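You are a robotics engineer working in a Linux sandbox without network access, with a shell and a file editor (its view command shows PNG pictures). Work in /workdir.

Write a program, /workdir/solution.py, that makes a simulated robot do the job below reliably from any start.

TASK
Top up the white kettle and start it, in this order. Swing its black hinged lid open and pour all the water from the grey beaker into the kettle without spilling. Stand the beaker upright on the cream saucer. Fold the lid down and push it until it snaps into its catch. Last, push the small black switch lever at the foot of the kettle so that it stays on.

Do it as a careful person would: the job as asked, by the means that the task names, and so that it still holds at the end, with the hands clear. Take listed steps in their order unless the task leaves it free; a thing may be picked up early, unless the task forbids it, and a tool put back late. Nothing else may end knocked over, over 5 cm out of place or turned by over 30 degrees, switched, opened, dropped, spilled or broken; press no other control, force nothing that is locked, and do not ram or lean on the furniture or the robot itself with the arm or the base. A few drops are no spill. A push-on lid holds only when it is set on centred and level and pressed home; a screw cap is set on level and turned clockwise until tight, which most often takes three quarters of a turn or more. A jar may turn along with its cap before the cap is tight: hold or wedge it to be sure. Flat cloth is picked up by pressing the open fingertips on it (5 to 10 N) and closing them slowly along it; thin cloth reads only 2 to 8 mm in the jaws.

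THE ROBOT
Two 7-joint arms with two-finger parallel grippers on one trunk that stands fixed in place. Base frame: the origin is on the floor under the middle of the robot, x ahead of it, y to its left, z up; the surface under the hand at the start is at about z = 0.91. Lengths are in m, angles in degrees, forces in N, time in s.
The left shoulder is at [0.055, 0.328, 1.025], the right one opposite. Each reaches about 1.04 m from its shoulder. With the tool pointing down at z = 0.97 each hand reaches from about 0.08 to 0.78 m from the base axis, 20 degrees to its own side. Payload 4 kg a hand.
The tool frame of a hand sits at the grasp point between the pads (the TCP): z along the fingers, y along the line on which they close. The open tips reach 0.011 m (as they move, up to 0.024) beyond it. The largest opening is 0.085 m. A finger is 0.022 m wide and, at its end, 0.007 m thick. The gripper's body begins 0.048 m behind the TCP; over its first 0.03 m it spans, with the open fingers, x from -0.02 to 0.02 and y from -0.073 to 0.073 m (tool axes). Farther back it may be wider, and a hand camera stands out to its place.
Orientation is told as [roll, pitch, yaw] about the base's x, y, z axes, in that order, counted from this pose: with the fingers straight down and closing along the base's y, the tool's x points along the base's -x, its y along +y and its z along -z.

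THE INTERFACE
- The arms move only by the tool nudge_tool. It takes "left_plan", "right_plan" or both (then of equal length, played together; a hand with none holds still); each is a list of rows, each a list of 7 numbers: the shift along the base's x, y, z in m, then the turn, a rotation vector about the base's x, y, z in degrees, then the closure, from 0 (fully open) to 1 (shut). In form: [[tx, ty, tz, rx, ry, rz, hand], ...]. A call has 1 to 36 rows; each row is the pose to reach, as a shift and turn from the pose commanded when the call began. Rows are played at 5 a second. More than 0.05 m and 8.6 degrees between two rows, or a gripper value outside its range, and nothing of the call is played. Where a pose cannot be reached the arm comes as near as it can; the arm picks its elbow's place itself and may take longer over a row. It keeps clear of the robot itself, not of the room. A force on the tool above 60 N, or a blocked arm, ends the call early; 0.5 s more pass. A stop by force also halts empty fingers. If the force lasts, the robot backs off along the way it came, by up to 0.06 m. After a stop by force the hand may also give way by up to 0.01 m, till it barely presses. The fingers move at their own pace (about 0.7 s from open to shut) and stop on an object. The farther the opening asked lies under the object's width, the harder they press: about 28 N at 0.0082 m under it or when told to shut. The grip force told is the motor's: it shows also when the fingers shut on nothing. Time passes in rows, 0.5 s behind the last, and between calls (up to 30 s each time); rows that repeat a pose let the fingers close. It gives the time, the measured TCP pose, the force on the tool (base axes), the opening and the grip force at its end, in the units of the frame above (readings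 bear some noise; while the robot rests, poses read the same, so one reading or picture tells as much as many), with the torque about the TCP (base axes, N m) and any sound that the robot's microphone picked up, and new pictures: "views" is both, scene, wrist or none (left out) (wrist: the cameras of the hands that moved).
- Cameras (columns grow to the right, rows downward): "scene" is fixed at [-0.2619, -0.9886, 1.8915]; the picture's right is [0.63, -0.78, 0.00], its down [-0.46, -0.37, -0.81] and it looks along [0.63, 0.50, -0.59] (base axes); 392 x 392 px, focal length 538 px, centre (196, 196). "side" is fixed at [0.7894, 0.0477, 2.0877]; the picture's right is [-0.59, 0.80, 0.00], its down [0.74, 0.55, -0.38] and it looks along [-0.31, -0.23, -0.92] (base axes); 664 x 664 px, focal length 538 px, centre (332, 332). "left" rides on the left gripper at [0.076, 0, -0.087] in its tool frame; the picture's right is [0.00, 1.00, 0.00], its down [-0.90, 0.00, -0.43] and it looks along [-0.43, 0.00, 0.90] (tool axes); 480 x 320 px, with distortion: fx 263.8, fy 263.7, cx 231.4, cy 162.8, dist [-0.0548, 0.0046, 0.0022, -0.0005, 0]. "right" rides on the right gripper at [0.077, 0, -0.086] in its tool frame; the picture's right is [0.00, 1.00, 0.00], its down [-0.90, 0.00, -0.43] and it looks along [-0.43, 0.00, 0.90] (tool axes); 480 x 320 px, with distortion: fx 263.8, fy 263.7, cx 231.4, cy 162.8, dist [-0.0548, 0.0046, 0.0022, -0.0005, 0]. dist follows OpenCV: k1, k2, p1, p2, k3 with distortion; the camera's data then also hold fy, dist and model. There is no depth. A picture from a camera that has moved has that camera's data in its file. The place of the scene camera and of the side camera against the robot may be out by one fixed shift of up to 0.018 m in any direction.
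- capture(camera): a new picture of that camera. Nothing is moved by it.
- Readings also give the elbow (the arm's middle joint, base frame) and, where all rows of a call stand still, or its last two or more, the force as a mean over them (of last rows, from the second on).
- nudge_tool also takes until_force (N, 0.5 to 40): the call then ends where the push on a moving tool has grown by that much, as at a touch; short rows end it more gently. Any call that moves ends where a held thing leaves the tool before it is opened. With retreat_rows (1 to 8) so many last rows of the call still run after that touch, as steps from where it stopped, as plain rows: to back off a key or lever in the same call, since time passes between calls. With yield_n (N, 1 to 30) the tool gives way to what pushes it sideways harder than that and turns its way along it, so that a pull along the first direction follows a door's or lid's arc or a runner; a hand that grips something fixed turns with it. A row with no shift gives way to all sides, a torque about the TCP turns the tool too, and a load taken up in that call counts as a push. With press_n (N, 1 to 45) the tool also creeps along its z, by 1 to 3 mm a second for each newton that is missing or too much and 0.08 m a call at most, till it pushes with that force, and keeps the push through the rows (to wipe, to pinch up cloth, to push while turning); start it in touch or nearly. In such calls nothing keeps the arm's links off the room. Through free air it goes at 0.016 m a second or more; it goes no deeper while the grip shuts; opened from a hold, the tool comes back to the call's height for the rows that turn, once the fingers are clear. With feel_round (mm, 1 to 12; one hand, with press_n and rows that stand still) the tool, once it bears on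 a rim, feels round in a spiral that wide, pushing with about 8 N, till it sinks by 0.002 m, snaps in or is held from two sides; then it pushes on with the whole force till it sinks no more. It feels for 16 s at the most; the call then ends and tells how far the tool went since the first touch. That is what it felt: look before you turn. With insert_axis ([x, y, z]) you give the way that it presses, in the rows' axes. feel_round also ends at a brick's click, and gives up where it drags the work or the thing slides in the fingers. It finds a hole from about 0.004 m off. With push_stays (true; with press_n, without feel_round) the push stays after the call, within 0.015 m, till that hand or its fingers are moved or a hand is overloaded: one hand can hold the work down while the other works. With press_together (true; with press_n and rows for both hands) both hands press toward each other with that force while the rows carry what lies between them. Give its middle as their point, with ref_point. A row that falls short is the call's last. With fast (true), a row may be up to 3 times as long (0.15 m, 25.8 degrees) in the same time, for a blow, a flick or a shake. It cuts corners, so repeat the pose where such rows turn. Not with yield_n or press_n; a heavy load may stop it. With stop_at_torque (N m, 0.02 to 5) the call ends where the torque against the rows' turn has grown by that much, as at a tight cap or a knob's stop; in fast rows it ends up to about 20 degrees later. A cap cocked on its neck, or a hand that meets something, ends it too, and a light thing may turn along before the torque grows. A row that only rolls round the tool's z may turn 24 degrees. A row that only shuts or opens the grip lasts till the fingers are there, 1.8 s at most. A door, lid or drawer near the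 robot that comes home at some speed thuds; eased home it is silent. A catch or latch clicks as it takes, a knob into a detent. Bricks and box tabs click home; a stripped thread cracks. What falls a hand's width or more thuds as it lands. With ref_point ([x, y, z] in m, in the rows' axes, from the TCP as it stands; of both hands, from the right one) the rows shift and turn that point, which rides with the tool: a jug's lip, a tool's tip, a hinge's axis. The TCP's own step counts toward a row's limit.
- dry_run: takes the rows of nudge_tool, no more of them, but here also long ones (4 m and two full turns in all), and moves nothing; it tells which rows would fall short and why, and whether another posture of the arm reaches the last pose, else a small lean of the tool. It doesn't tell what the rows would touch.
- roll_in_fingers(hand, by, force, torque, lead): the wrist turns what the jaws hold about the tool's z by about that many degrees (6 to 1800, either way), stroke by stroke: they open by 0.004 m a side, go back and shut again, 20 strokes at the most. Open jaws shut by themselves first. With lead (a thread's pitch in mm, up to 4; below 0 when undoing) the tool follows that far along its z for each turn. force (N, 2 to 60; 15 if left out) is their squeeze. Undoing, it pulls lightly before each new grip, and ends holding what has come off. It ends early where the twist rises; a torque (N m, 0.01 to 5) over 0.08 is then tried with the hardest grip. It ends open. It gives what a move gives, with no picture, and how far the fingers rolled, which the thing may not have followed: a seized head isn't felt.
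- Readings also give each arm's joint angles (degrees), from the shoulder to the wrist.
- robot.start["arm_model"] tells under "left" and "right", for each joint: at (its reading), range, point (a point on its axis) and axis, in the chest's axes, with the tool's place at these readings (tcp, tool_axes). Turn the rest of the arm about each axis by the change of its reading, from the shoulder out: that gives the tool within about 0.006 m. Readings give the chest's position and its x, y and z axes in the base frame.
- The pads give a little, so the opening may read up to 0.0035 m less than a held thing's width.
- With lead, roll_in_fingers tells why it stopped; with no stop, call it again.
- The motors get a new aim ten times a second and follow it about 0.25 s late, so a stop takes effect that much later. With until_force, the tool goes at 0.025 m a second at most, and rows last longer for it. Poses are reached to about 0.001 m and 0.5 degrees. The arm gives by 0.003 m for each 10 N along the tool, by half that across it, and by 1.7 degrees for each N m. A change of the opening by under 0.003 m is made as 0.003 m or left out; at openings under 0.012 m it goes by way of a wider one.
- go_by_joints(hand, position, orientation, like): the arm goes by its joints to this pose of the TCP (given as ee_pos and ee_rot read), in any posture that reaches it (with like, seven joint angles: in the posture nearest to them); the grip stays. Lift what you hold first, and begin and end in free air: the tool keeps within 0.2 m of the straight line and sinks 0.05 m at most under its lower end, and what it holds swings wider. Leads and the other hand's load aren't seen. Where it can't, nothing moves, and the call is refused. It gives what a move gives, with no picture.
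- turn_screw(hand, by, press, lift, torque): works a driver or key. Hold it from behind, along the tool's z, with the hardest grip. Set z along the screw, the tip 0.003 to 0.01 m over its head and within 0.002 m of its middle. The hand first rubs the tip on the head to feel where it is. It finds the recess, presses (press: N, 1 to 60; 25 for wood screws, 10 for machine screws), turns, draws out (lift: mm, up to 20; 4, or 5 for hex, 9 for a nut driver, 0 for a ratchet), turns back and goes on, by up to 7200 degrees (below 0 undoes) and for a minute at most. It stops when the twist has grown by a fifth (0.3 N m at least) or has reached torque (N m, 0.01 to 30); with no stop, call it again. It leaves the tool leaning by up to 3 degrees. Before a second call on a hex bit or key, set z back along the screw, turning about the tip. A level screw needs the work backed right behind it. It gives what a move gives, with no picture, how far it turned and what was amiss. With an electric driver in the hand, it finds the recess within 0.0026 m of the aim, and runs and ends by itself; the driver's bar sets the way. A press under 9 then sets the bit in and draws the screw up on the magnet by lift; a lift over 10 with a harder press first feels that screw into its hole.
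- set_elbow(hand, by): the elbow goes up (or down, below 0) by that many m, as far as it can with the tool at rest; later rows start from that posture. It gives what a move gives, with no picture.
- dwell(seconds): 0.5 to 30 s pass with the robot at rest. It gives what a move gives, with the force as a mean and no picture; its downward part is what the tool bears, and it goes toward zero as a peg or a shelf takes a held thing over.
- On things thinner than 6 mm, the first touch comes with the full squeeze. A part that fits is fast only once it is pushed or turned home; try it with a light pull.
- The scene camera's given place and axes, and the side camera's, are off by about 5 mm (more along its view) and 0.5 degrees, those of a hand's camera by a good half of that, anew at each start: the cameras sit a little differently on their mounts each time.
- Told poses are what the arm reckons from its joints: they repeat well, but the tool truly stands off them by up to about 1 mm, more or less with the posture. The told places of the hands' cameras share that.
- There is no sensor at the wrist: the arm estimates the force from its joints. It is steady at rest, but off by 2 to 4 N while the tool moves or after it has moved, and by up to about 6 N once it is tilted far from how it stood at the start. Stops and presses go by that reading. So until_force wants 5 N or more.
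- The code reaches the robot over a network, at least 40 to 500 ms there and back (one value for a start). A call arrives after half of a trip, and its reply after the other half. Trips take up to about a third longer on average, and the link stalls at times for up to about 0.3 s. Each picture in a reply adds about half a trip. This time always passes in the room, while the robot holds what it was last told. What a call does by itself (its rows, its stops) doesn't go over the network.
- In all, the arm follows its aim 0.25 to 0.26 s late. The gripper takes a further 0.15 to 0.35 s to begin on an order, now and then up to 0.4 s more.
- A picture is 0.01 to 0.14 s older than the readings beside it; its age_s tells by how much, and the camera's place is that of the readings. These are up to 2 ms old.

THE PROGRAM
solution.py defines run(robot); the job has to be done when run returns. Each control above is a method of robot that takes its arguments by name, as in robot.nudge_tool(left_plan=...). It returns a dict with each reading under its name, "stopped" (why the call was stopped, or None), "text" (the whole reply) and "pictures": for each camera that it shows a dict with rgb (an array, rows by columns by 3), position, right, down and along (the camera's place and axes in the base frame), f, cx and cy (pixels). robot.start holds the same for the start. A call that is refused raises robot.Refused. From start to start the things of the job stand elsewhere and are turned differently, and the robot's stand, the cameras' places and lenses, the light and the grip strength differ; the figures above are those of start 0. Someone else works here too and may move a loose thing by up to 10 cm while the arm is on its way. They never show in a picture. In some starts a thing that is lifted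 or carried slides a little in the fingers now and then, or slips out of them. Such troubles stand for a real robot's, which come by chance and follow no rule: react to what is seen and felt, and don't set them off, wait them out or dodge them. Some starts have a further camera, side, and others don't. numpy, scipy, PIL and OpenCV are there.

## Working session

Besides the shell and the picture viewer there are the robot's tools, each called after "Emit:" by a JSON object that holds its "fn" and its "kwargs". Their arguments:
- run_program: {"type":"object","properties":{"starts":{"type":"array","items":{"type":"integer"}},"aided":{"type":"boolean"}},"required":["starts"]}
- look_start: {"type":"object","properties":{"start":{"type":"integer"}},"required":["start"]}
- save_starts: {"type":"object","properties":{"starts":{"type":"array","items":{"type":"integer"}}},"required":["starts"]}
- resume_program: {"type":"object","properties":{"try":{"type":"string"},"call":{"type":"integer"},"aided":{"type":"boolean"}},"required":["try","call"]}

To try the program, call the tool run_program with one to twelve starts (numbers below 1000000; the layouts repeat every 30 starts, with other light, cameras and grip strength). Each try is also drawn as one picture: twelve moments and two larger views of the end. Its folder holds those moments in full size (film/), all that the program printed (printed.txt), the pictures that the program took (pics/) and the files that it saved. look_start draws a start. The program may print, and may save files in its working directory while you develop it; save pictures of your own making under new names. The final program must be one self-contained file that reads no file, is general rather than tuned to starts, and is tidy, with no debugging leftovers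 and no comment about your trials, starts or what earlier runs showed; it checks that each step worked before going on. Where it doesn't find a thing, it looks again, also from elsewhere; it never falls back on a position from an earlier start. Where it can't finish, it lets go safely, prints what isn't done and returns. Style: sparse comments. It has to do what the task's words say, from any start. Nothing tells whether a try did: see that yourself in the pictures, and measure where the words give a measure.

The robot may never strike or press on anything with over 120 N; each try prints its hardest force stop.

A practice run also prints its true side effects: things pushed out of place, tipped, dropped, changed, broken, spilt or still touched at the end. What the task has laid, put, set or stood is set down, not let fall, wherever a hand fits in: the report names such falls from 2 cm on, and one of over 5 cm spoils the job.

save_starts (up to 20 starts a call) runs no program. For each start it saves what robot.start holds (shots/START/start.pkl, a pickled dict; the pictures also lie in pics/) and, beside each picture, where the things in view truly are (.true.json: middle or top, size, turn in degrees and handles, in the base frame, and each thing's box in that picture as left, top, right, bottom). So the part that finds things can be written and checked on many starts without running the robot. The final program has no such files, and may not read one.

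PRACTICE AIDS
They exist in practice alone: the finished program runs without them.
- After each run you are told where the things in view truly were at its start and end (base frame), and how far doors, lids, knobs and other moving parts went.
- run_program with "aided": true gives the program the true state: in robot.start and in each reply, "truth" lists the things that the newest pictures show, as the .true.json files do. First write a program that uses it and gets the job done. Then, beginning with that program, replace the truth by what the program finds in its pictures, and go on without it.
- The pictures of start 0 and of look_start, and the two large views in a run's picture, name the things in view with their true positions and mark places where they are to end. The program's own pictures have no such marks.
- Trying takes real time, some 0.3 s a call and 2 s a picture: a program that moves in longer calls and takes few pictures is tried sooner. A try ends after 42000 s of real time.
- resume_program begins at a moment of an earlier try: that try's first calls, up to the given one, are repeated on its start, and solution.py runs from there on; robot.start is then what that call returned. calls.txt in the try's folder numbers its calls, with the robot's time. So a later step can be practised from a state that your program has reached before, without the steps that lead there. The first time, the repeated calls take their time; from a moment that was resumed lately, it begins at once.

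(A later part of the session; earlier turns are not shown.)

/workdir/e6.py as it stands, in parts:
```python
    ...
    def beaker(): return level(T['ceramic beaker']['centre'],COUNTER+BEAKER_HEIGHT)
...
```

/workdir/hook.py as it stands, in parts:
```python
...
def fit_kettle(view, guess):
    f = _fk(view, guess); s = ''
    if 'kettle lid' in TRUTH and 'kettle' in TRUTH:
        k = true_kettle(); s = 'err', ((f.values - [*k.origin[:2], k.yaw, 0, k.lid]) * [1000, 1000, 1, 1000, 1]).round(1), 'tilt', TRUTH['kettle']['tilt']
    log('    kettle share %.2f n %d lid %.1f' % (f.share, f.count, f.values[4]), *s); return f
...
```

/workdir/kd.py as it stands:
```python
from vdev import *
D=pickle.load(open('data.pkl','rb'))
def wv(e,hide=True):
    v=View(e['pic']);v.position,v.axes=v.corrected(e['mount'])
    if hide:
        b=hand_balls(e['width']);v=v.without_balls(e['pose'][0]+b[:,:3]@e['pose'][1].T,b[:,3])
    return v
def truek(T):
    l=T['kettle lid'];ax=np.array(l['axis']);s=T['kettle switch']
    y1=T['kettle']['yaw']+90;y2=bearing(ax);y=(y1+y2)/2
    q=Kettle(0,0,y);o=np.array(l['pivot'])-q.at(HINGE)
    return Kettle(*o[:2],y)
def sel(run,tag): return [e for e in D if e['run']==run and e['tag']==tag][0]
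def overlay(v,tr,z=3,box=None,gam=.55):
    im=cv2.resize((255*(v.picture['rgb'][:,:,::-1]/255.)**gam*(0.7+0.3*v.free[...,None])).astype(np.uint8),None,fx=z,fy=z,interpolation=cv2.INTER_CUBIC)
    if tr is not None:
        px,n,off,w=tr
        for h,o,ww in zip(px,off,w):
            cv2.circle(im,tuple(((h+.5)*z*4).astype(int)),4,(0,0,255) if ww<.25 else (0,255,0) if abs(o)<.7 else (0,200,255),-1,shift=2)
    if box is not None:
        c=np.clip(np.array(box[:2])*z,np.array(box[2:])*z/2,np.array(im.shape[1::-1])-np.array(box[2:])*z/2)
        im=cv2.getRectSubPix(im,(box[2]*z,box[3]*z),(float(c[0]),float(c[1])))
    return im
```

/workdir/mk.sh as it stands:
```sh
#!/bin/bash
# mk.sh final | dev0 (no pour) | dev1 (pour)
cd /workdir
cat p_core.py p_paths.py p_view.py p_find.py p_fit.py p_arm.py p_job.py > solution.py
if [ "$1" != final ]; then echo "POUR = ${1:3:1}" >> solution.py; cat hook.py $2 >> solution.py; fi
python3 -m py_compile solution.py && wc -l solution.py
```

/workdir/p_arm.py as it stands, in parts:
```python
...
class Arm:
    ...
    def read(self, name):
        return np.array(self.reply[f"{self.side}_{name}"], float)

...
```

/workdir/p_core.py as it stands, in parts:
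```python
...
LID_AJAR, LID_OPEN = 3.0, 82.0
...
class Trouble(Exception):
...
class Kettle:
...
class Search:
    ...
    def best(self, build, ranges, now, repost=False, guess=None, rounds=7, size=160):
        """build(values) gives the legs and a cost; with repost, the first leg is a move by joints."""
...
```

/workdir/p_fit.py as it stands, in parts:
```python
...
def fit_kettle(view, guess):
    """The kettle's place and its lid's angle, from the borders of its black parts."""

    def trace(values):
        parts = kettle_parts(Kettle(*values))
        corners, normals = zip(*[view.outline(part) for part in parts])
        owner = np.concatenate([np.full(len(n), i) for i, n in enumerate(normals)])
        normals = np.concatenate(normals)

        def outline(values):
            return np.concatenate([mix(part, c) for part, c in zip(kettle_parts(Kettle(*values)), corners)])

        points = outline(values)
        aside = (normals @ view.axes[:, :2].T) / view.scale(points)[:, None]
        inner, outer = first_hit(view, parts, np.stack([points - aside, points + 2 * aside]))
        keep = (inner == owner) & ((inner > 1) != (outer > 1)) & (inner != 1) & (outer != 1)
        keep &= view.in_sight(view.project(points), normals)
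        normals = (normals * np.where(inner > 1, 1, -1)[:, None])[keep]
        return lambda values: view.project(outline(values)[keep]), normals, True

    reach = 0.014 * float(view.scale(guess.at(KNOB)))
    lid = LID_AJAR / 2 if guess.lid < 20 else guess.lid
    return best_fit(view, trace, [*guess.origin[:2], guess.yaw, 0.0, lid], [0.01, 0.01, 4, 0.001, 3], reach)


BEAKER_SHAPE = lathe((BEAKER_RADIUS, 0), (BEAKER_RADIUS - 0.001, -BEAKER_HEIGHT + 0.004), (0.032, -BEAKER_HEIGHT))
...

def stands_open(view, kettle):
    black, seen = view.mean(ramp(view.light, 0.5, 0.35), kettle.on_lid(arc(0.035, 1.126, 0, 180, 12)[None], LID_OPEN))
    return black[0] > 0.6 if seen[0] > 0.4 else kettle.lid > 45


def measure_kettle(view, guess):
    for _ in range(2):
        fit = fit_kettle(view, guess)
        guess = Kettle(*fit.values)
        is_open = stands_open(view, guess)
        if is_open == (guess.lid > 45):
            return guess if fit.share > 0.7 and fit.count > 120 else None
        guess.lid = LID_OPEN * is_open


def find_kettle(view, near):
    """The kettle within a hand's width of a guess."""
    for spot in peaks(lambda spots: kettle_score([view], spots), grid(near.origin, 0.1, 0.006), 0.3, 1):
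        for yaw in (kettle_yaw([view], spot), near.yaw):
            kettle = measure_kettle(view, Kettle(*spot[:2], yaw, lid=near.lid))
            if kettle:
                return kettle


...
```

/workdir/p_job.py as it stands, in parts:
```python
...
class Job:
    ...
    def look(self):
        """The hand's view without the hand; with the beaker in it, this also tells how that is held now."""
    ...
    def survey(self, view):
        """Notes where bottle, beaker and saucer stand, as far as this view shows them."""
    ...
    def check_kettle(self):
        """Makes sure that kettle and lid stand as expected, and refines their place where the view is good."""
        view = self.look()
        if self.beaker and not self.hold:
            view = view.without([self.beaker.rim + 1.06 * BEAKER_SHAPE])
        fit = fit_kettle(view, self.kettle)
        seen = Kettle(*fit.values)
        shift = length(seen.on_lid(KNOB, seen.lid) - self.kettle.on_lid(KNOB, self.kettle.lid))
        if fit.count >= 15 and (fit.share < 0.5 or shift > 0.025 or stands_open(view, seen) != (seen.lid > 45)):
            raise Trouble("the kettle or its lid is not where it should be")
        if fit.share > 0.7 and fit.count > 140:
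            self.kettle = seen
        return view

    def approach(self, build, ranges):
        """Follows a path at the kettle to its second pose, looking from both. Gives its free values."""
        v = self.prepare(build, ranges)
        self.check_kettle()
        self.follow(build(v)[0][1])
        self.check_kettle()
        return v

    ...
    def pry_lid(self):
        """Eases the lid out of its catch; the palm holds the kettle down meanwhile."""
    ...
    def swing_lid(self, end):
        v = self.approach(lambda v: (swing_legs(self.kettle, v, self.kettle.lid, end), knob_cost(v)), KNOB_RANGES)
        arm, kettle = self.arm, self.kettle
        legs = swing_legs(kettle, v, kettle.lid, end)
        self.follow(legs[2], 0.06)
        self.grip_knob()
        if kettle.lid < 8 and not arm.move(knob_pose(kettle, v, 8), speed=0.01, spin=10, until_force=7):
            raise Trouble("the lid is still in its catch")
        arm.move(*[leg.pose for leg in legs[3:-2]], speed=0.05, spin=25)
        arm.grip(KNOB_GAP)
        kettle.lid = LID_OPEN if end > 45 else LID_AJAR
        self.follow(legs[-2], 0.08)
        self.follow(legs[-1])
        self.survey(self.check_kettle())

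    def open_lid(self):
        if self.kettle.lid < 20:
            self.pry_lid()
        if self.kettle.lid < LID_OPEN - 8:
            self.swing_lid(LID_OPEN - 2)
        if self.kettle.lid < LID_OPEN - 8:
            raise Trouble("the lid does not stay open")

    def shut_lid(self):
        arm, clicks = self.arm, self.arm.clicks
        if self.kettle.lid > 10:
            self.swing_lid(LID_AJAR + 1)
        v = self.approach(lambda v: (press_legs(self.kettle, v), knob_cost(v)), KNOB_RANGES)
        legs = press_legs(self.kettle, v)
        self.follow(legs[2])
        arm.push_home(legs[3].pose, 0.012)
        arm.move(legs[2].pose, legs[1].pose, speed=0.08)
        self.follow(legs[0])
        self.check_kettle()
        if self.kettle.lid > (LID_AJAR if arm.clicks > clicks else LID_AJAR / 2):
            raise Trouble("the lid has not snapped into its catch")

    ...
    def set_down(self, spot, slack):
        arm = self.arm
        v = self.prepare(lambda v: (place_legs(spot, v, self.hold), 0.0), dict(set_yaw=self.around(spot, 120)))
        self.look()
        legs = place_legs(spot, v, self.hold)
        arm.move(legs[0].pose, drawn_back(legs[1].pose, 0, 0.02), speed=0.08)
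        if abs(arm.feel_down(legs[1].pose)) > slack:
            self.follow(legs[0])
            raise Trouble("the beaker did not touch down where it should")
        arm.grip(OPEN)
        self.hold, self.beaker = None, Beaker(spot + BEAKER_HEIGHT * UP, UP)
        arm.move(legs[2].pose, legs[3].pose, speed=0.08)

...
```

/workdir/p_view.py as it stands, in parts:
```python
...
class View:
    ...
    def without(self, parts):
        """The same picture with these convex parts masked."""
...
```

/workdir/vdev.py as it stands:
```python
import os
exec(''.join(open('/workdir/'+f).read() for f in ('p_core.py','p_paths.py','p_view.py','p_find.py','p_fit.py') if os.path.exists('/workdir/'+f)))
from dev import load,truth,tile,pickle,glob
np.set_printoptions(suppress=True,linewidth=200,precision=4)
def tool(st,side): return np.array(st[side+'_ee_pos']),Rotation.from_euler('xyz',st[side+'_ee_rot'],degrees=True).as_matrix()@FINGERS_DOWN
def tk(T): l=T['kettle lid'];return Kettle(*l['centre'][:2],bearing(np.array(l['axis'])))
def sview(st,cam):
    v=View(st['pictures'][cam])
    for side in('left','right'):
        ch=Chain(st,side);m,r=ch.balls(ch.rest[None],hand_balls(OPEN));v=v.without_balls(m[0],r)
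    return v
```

View /workdir/v/a.png

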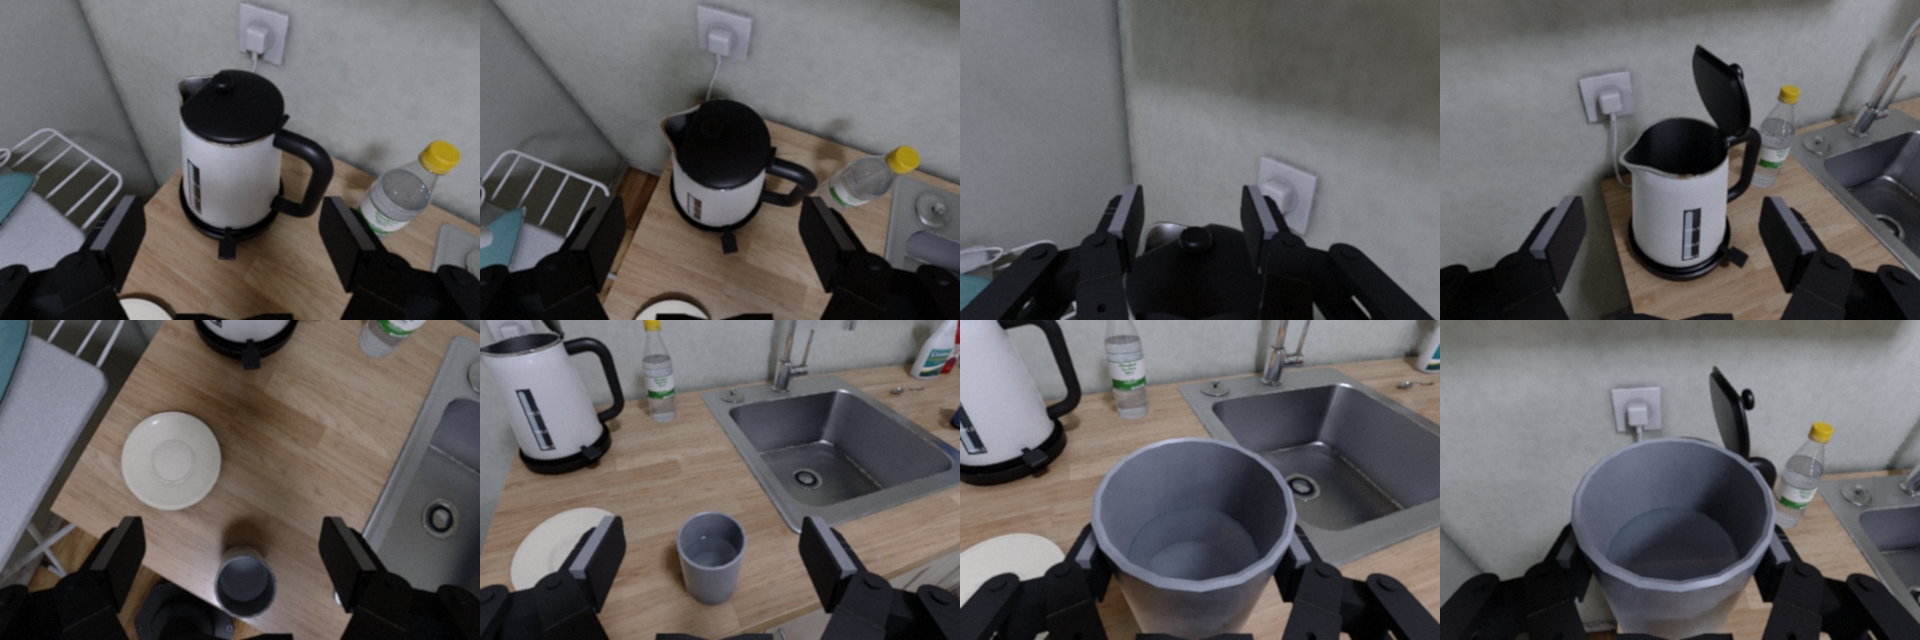

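View /workdir/runs/015_start0/film.png

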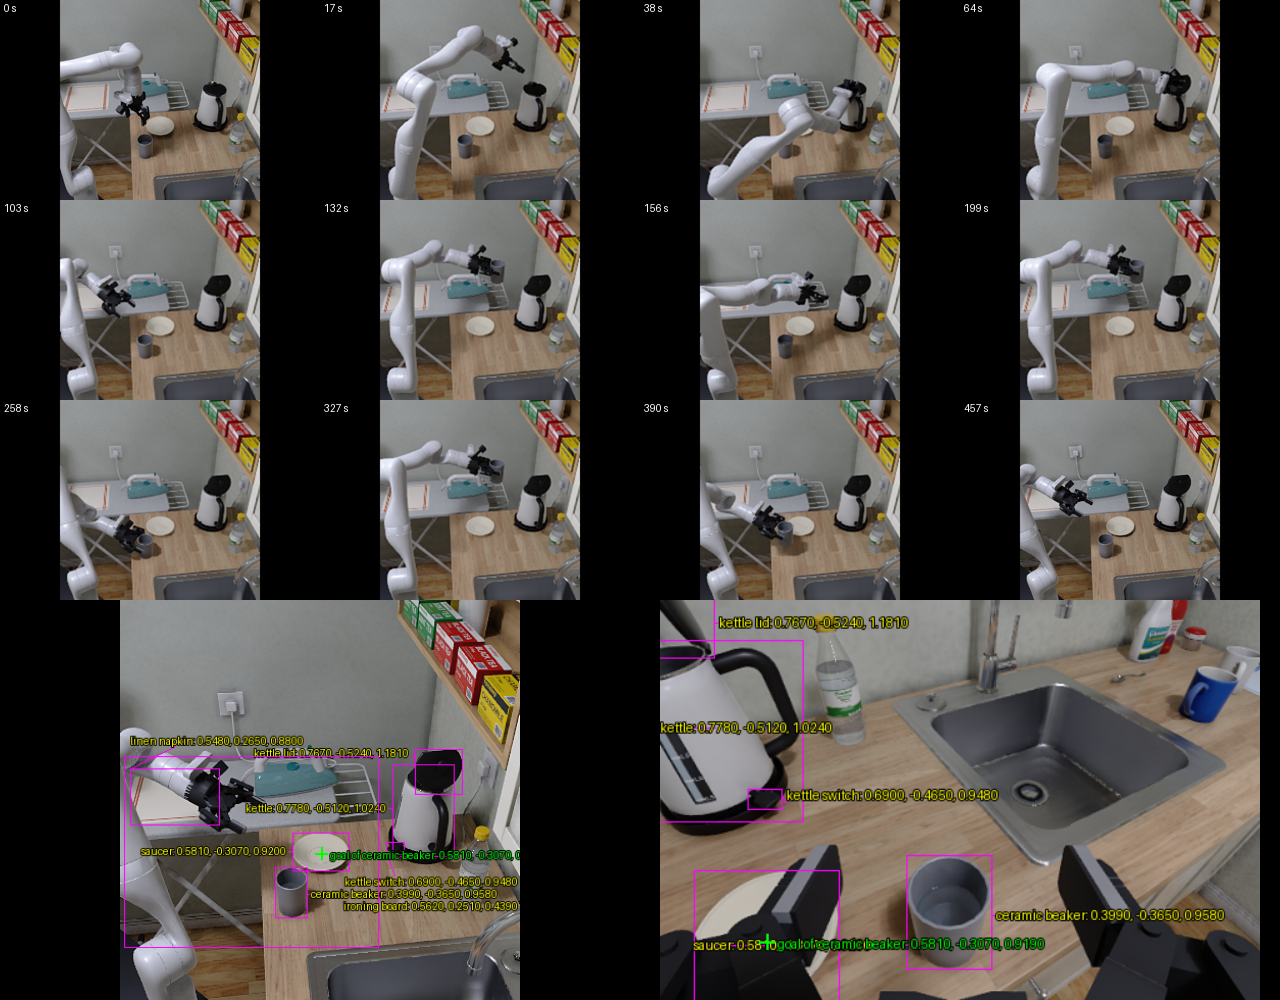

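```bash
cd /workdir && export OMP_NUM_THREADS=1 OPENBLAS_NUM_THREADS=1 && cat > t14.py <<'E'
from kd import *
import time
t0=time.time();n=0
for e in D:
    if e['tag'] not in('far','ajar','open','closed','far3') or e['T']['kettle']['tilt']>0: continue
    k=truek(e['T']);v=wv(e);lid=e['T']['kettle lid']['now'];r=[]
    for a in (1.5,20,35,50,65,80):
        k.lid=a;f=fit_kettle(v,k);r.append((f.values[4],f.share,f.count));n+=1
    r=np.array(r);sc=r[:,2]*(r[:,1]-0.5)
    print(e['run'][4:].ljust(8),e['tag'].ljust(6),'%5.1f'%lid,'best %.1f'%r[np.argmax(sc),0],r[:,1].round(2),sc.round().astype(int))
print((time.time()-t0)/n)
E
python3 t14.py
```

```text
start1   far     -0.0 best 0.2 [0.95 0.95 0.78 0.76 0.69 0.63] [157 156  89  84  67  48]
start1   closed  -0.0 best 0.2 [0.97 0.95 0.86 0.74 0.68 0.64] [151 144 116  69  56  47]
start1   far3    -0.0 best 1.5 [0.86 0.87 0.84 0.84 0.84 0.84] [111 112  87  88  88  88]
start14  far     -0.0 best -0.1 [0.98 0.98 0.8  0.77 0.72 0.66] [161 161  95  87  74  56]
start14  closed  -0.0 best 0.1 [0.97 0.98 0.8  0.78 0.71 0.64] [153 153  88  85  68  48]
start14  far3    -0.0 best 0.3 [0.95 0.94 0.94 0.96 0.95 0.96] [130 128 102 108 104 106]
start15  far     -0.0 best 0.1 [0.97 0.97 0.8  0.79 0.77 0.67] [158 158  93  90  84  59]
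start15  closed  -0.0 best 1.6 [0.86 0.85 0.86 0.63 0.6  0.58] [103 102 104  36  27  23]
start15  far3    -0.0 best -0.7 [0.85 0.85 0.81 0.82 0.82 0.82] [106 105  80  82  82  83]
start17  far     -0.0 best -0.2 [0.96 0.96 0.79 0.79 0.7  0.65] [160 158  91  92  70  57]
start17  closed  -0.0 best -0.2 [0.92 0.93 0.76 0.74 0.71 0.64] [140 139  78  72  65  47]
start17  far3    -0.0 best -0.1 [0.93 0.89 0.91 0.91 0.91 0.92] [130 120 105 105 107 108]
start24  far     -0.0 best 0.4 [0.96 0.96 0.79 0.77 0.71 0.65] [158 156  93  86  72  53]
start24  closed  -0.0 best 0.3 [0.92 0.92 0.72 0.72 0.66 0.62] [144 144  71  68  55  43]
start24  far3    -0.0 best -0.3 [0.94 0.92 0.91 0.91 0.9  0.9 ] [135 129 110 111 108 108]
start29  far     -0.0 best 0.4 [0.95 0.93 0.92 0.78 0.73 0.67] [153 144 142  88  76  60]
start29  closed  -0.0 best 0.1 [0.82 0.78 0.66 0.63 0.56 0.54] [102  89  48  38  20  14]
start29  far3    -0.0 best -0.2 [0.79 0.79 0.76 0.77 0.77 0.77] [88 89 66 68 68 69]
start3   far     -0.0 best 1.2 [0.87 0.88 0.67 0.65 0.6  0.56] [132 132  56  51  36  22]
start3   closed  -0.0 best 0.8 [0.84 0.65 0.64 0.62 0.54 0.5 ] [99 40 38 33 13 -2]
start3   far3    -0.0 best 1.6 [0.76 0.75 0.72 0.73 0.71 0.73] [80 76 57 60 56 60]
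start9   far     -0.0 best -0.2 [0.98 0.98 0.8  0.78 0.71 0.65] [162 162  94  90  72  55]
start9   closed  -0.0 best 0.1 [0.86 0.86 0.68 0.66 0.6  0.53] [128 125  57  52  36  12]
start9   far3    -0.0 best -0.3 [0.88 0.88 0.86 0.87 0.87 0.86] [114 114  93  94  94  93]
start15  far     -0.0 best -0.1 [0.96 0.77 0.76 0.69 0.68 0.68] [129  70  67  54  51  52]
start15  ajar     2.9 best 3.9 [0.81 0.81 0.7  0.66 0.66 0.66] [92 93 53 45 44 48]
start15  open    81.7 best 81.2 [0.75 0.76 0.73 0.71 0.72 0.88] [ 77  73  64  59  64 113]
start15  closed  -0.0 best 0.2 [0.87 0.71 0.68 0.63 0.62 0.63] [108  55  49  36  36  38]
start20  far     -0.0 best -0.0 [0.95 0.95 0.76 0.76 0.73 0.67] [145 144  77  80  70  56]
start20  ajar     2.9 best 2.3 [0.94 0.93 0.75 0.73 0.71 0.65] [144 138  77  70  66  51]
start20  open    82.0 best 82.4 [0.87 0.79 0.79 0.8  0.78 0.93] [102  83  84  87  84 134]
start20  closed  -0.0 best -0.0 [0.97 0.97 0.78 0.77 0.75 0.67] [162 162  89  90  83  62]
start24  far     -0.0 best 0.8 [0.95 0.96 0.76 0.75 0.73 0.65] [143 144  76  74  68  48]
start24  ajar     2.9 best 3.1 [0.95 0.95 0.76 0.75 0.72 0.66] [143 144  79  76  67  52]
start24  open    81.9 best 82.4 [0.78 0.77 0.75 0.77 0.76 0.91] [ 83  79  68  74  74 122]
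start24  closed  -0.0 best -0.1 [0.94 0.93 0.75 0.73 0.72 0.64] [139 137  75  68  64  44]
start3   far     -0.0 best -0.1 [0.83 0.83 0.67 0.68 0.67 0.61] [105 106  53  56  52  37]
start3   ajar     2.9 best 4.6 [0.85 0.85 0.85 0.62 0.6  0.54] [112 114 116  38  30  12]
start3   open    82.0 best 82.5 [0.66 0.63 0.59 0.61 0.63 0.73] [47 38 24 31 36 69]
start3   closed  -0.0 best 0.4 [0.8  0.82 0.74 0.6  0.59 0.54] [ 97 104  79  32  28  12]
start0   far     -0.0 best -0.0 [0.94 0.93 0.76 0.74 0.68 0.61] [148 144  80  75  60  41]
start0   open    82.0 best 1.5 [0.9 0.9 0.9 0.9 0.9 0.9] [49 49 49 49 49 49]
start0   closed  -0.0 best 1.0 [0.98 0.99 0.63 0.61 0.51 0.44] [ 77  79  22  18   1 -12]
start0   far3    -0.0 best 3.0 [0.91 0.93 0.88 0.88 0.88 0.87] [121 125  96  96  98  94]
0.29690641164779663
```

```bash
cd /workdir && cat > ed.py <<'E'
def sub(f,a,b):
    s=open(f).read();assert s.count(a)==1,(f,a,s.count(a));open(f,'w').write(s.replace(a,b))
def between(f,a,b,new):
    s=open(f).read();i=s.index(a);j=s.index(b,i) if b else len(s);open(f,'w').write(s[:i]+new+s[j:])
E
python3 - <<'E'
from ed import *
between('p_fit.py','def stands_open','def find_kettle','''def measure_kettle(view, guess):
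    """The kettle close to a guess, with its lid at whatever angle fits best."""
    fits = [fit_kettle(view, guess)]
    fits += [fit_kettle(view, Kettle(*fits[0].values[:3], lid=lid)) for lid in (0, 25, 45, 65, 80)]
    fit = max(fits, key=lambda fit: (fit.share - 0.5) * fit.count)
    return Kettle(*fit.values) if fit.share > 0.65 and fit.count > 150 else None


''')
sub('p_job.py','''        """Makes sure that kettle and lid stand as expected, and refines their place where the view is good."""
        view = self.look()
        if self.beaker and not self.hold:
            view = view.without([self.beaker.rim + 1.06 * BEAKER_SHAPE])
        fit = fit_kettle(view, self.kettle)
''','''        """Makes sure that kettle and lid stand as expected, and refines their place where the view is good."""
        fit = fit_kettle(self.look(), self.kettle)
''')
sub('p_job.py','''(fit.share < 0.5 or shift > 0.025 or stands_open(view, seen) != (seen.lid > 45)):''','''(fit.share < 0.5 or shift > 0.025):''')
sub('p_job.py','''            self.kettle = seen
        return view
''','''            self.kettle = seen
''')
sub('p_job.py','''        self.survey(self.check_kettle())
''','''        self.see_lid()

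    def see_lid(self):
        view = self.look()
        kettle = measure_kettle(view, self.kettle)
        if not kettle:
            raise Trouble("the kettle is not where it should be")
        self.kettle = kettle
        self.survey(view)
''')
sub('p_job.py','self.swing_lid(LID_OPEN - 2)','self.swing_lid(LID_OPEN + 1)')
sub('p_job.py','''        arm, clicks = self.arm, self.arm.clicks
        if self.kettle.lid > 10:
            self.swing_lid(LID_AJAR + 1)
''','''        arm = self.arm
        if self.kettle.lid > 12:
            arm.clicks = 0
            self.swing_lid(LID_AJAR + 1)
        if self.kettle.lid > 12:
            raise Trouble("the lid does not fold down")
''')
sub('p_job.py','''        self.check_kettle()
        if self.kettle.lid > (LID_AJAR if arm.clicks > clicks else LID_AJAR / 2):''','''        self.see_lid()
        if self.kettle.lid > (LID_AJAR if arm.clicks else LID_AJAR / 2):''')
sub('p_job.py','''        if self.kettle.lid < 20:
            self.pry_lid()''','''        if self.kettle.lid < 8:
            self.pry_lid()''')
sub('p_fit.py','lid = LID_AJAR / 2 if guess.lid < 20 else guess.lid','lid = LID_AJAR / 2 if guess.lid < 8 else guess.lid')
E
./mk.sh dev0
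```

```text
1514 solution.py
```

Emit:
{"fn": "run_program", "kwargs": {"starts": [0,2,17], "aided": true}}

```text
start 0: the program ran to its end; ended at 240 s after 92 calls; force stops 0; side effects: none; picture: runs/016_start0/film.png
truly, at the start (base frame, m): kettle lid middle [0.796, -0.492, 1.125], turned to -0.0 degrees (shut 0.0, open 82.0); ceramic beaker middle [0.395, -0.364, 0.958], turned -43.0 degrees; kettle middle [0.775, -0.512, 1.024], turned -135.0 degrees; saucer middle [0.581, -0.307, 0.92], turned -72.0 degrees; kettle switch middle [0.69, -0.46, 0.948], turned to 0.0 degrees (shut 0.0, open 14.0); handkerchief middle [0.349, 0.467, 0.88], its own corners [[0.355, 0.331, 0.88], [0.483, 0.468, 0.88], [0.345, 0.596, 0.881], [0.218, 0.459, 0.881]], 100% lying open; linen napkin middle [0.548, 0.265, 0.88], its own corners [[0.548, 0.067, 0.88], [0.746, 0.265, 0.88], [0.548, 0.463, 0.88], [0.35, 0.265, 0.88]], 100% lying open; ironing board middle [0.562, 0.251, 0.439], turned 135.0 degrees; top drawer middle [0.589, -0.423, 0.78], slid to 0.0 (shut 0.0, open 0.475)
truly, at the end (base frame, m): kettle lid middle [0.797, -0.489, 1.125], turned to -0.0 degrees (shut 0.0, open 82.0); ceramic beaker middle [0.581, -0.306, 0.964], turned -13.0 degrees; kettle middle [0.778, -0.51, 1.024], turned -132.0 degrees; saucer middle [0.581, -0.307, 0.92], turned -72.0 degrees; kettle switch middle [0.692, -0.463, 0.939], turned to 14.0 degrees (shut 0.0, open 14.0); handkerchief middle [0.349, 0.467, 0.88], its own corners [[0.355, 0.331, 0.88], [0.483, 0.468, 0.88], [0.345, 0.596, 0.881], [0.218, 0.459, 0.881]], 100% lying open; lid middle [0.686, -0.686, 1.12], turned -135.0 degrees; linen napkin middle [0.548, 0.265, 0.88], its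 own corners [[0.548, 0.067, 0.88], [0.746, 0.265, 0.88], [0.548, 0.463, 0.88], [0.35, 0.265, 0.88]], 100% lying open; water bottle middle [0.686, -0.686, 1.016], turned -135.0 degrees; tea box middle [0.691, -0.617, 1.473], turned -138.0 degrees; tea box middle [0.791, -0.516, 1.473], turned -135.0 degrees; kettle base middle [0.798, -0.489, 0.921], turned -135.0 degrees; ironing board middle [0.562, 0.251, 0.439], turned 135.0 degrees; tea box middle [0.59, -0.717, 1.473], turned -136.0 degrees; top drawer middle [0.589, -0.423, 0.78], slid to 0.0 (shut 0.0, open 0.475); tea box middle [0.89, -0.417, 1.473], turned -134.0 degrees
truly, parts that move: kettle lid turns from 0 (shut) to 82 (open) degrees: -0 at the start, -0 to 82 on the way, -0 at the end; kettle switch turns from 0 (shut) to 14 (open) degrees: 0 at the start, 0 to 14 on the way, 14 at the end; top drawer slides from 0 (shut) to 475 (open) mm: 0 at the start, 0 to 0 on the way, 0 at the end; second drawer slides from 0 (shut) to 475 (open) mm: 0 at the start, 0 to 0 on the way, 0 at the end; iron heat dial turns from 0 (shut) to 270 (open) degrees: 0 at the start, 0 to 0 on the way, 0 at the end
Done: the kettle is topped up, shut and on, and the beaker stands on the saucer.
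clock 239.8 real 455

start 2: the program ran to its end; ended at 244 s after 90 calls; force stops 0; side effects: none; picture: runs/016_start2/film.png
truly, at the start (base frame, m): kettle lid middle [0.796, -0.492, 1.125], turned to -0.0 degrees (shut 0.0, open 82.0); ceramic beaker middle [0.546, -0.489, 0.958], turned -177.0 degrees; kettle middle [0.775, -0.512, 1.024], turned -135.0 degrees; saucer middle [0.59, -0.305, 0.92], turned -65.0 degrees; kettle switch middle [0.69, -0.46, 0.948], turned to 0.0 degrees (shut 0.0, open 14.0); handkerchief middle [0.349, 0.467, 0.88], its own corners [[0.355, 0.331, 0.88], [0.483, 0.468, 0.88], [0.345, 0.596, 0.881], [0.218, 0.459, 0.881]], 100% lying open; linen napkin middle [0.548, 0.265, 0.88], its own corners [[0.548, 0.067, 0.88], [0.746, 0.265, 0.88], [0.548, 0.463, 0.88], [0.35, 0.265, 0.88]], 100% lying open; ironing board middle [0.562, 0.251, 0.439], turned 135.0 degrees; top drawer middle [0.589, -0.423, 0.78], slid to 0.0 (shut 0.0, open 0.475)
truly, at the end (base frame, m): kettle lid middle [0.796, -0.491, 1.125], turned to -0.0 degrees (shut 0.0, open 82.0); ceramic beaker middle [0.592, -0.307, 0.964], turned -149.0 degrees; kettle middle [0.776, -0.511, 1.024], turned -134.0 degrees; saucer middle [0.59, -0.305, 0.92], turned -65.0 degrees; kettle switch middle [0.691, -0.461, 0.939], turned to 14.0 degrees (shut 0.0, open 14.0); handkerchief middle [0.349, 0.467, 0.88], its own corners [[0.355, 0.331, 0.88], [0.483, 0.468, 0.88], [0.345, 0.596, 0.881], [0.218, 0.459, 0.881]], 100% lying open; lid middle [0.686, -0.686, 1.12], turned -135.0 degrees; linen napkin middle [0.548, 0.265, 0.88], its own corners [[0.548, 0.067, 0.88], [0.746, 0.265, 0.88], [0.548, 0.463, 0.88], [0.35, 0.265, 0.88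]], 100% lying open; water bottle middle [0.686, -0.686, 1.016], turned -135.0 degrees; tea box middle [0.691, -0.617, 1.473], turned -138.0 degrees; tea box middle [0.791, -0.516, 1.473], turned -135.0 degrees; kettle base middle [0.798, -0.489, 0.921], turned -135.0 degrees; ironing board middle [0.562, 0.251, 0.439], turned 135.0 degrees; tea box middle [0.59, -0.717, 1.473], turned -136.0 degrees; tea box middle [0.89, -0.417, 1.473], turned -134.0 degrees; top drawer middle [0.589, -0.423, 0.78], slid to 0.0 (shut 0.0, open 0.475)
truly, parts that move: kettle lid turns from 0 (shut) to 82 (open) degrees: -0 at the start, -0 to 82 on the way, -0 at the end; kettle switch turns from 0 (shut) to 14 (open) degrees: 0 at the start, 0 to 14 on the way, 14 at the end; top drawer slides from 0 (shut) to 475 (open) mm: 0 at the start, 0 to 0 on the way, 0 at the end; second drawer slides from 0 (shut) to 475 (open) mm: 0 at the start, 0 to 0 on the way, 0 at the end; iron heat dial turns from 0 (shut) to 270 (open) degrees: 0 at the start, 0 to 0 on the way, 0 at the end
Done: the kettle is topped up, shut and on, and the beaker stands on the saucer.
clock 243.1 real 459

start 17: the program ran to its end; ended at 221 s after 92 calls; force stops 0; side effects: none; picture: runs/016_start17/film.png
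truly, at the start (base frame, m): kettle lid middle [0.96, 0.265, 1.125], turned to -0.0 degrees (shut 0.0, open 82.0); ceramic beaker middle [0.776, 0.032, 0.958], turned -161.0 degrees; kettle middle [0.96, 0.237, 1.024], turned -90.0 degrees; saucer middle [0.635, 0.232, 0.92], turned -110.0 degrees; kettle switch middle [0.863, 0.213, 0.948], turned to 0.0 degrees (shut 0.0, open 14.0); linen napkin middle [0.25, 0.625, 0.88], its own corners [[0.39, 0.485, 0.88], [0.39, 0.765, 0.88], [0.11, 0.765, 0.88], [0.11, 0.485, 0.88]], 100% lying open; iron heat dial middle [0.635, 0.625, 0.958], turned to 0.0 degrees (shut 0.0, open 270.0); ironing board middle [0.27, 0.625, 0.439], turned 180.0 degrees
truly, at the end (base frame, m): kettle lid middle [0.96, 0.268, 1.125], turned to -0.0 degrees (shut 0.0, open 82.0); ceramic beaker middle [0.637, 0.232, 0.964], turned -146.0 degrees; kettle middle [0.96, 0.24, 1.024], turned -87.0 degrees; saucer middle [0.635, 0.232, 0.92], turned -110.0 degrees; kettle switch middle [0.866, 0.212, 0.939], turned to 14.0 degrees (shut 0.0, open 14.0); lid middle [1.02, 0.05, 1.12], turned -90.0 degrees; water bottle middle [1.02, 0.05, 1.016], turned -90.0 degrees; tea box middle [0.974, 0.102, 1.473], turned -93.0 degrees; kettle base middle [0.96, 0.268, 0.921], turned -90.0 degrees; tea box middle [0.974, 0.244, 1.473], turned -90.0 degrees; tea box middle [0.974, -0.04, 1.473], turned -91.0 degrees; top drawer middle [0.766, 0.167, 0.78], slid to 0.0 (shut 0.0, open 0.475); tea box middle [0.975, 0.385, 1.473], turned -89.0 degrees; kettle plug middle [1.138, 0.33, 1.1], turned -90.0 degrees; kettle cord middle [1.101, 0.313, 0.961]
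truly, parts that move: kettle lid turns from 0 (shut) to 82 (open) degrees: -0 at the start, -0 to 82 on the way, -0 at the end; kettle switch turns from 0 (shut) to 14 (open) degrees: 0 at the start, 0 to 14 on the way, 14 at the end; iron heat dial turns from 0 (shut) to 270 (open) degrees: 0 at the start, 0 to 0 on the way, 0 at the end; top drawer slides from 0 (shut) to 475 (open) mm: 0 at the start, 0 to 0 on the way, 0 at the end; second drawer slides from 0 (shut) to 475 (open) mm: 0 at the start, 0 to 0 on the way, 0 at the end; tap spout turns from 0 (shut) to 60 (open) degrees: 0 at the start, 0 to 0 on the way, 0 at the end
Done: the kettle is topped up, shut and on, and the beaker stands on the saucer.
clock 221.3 real 393
```

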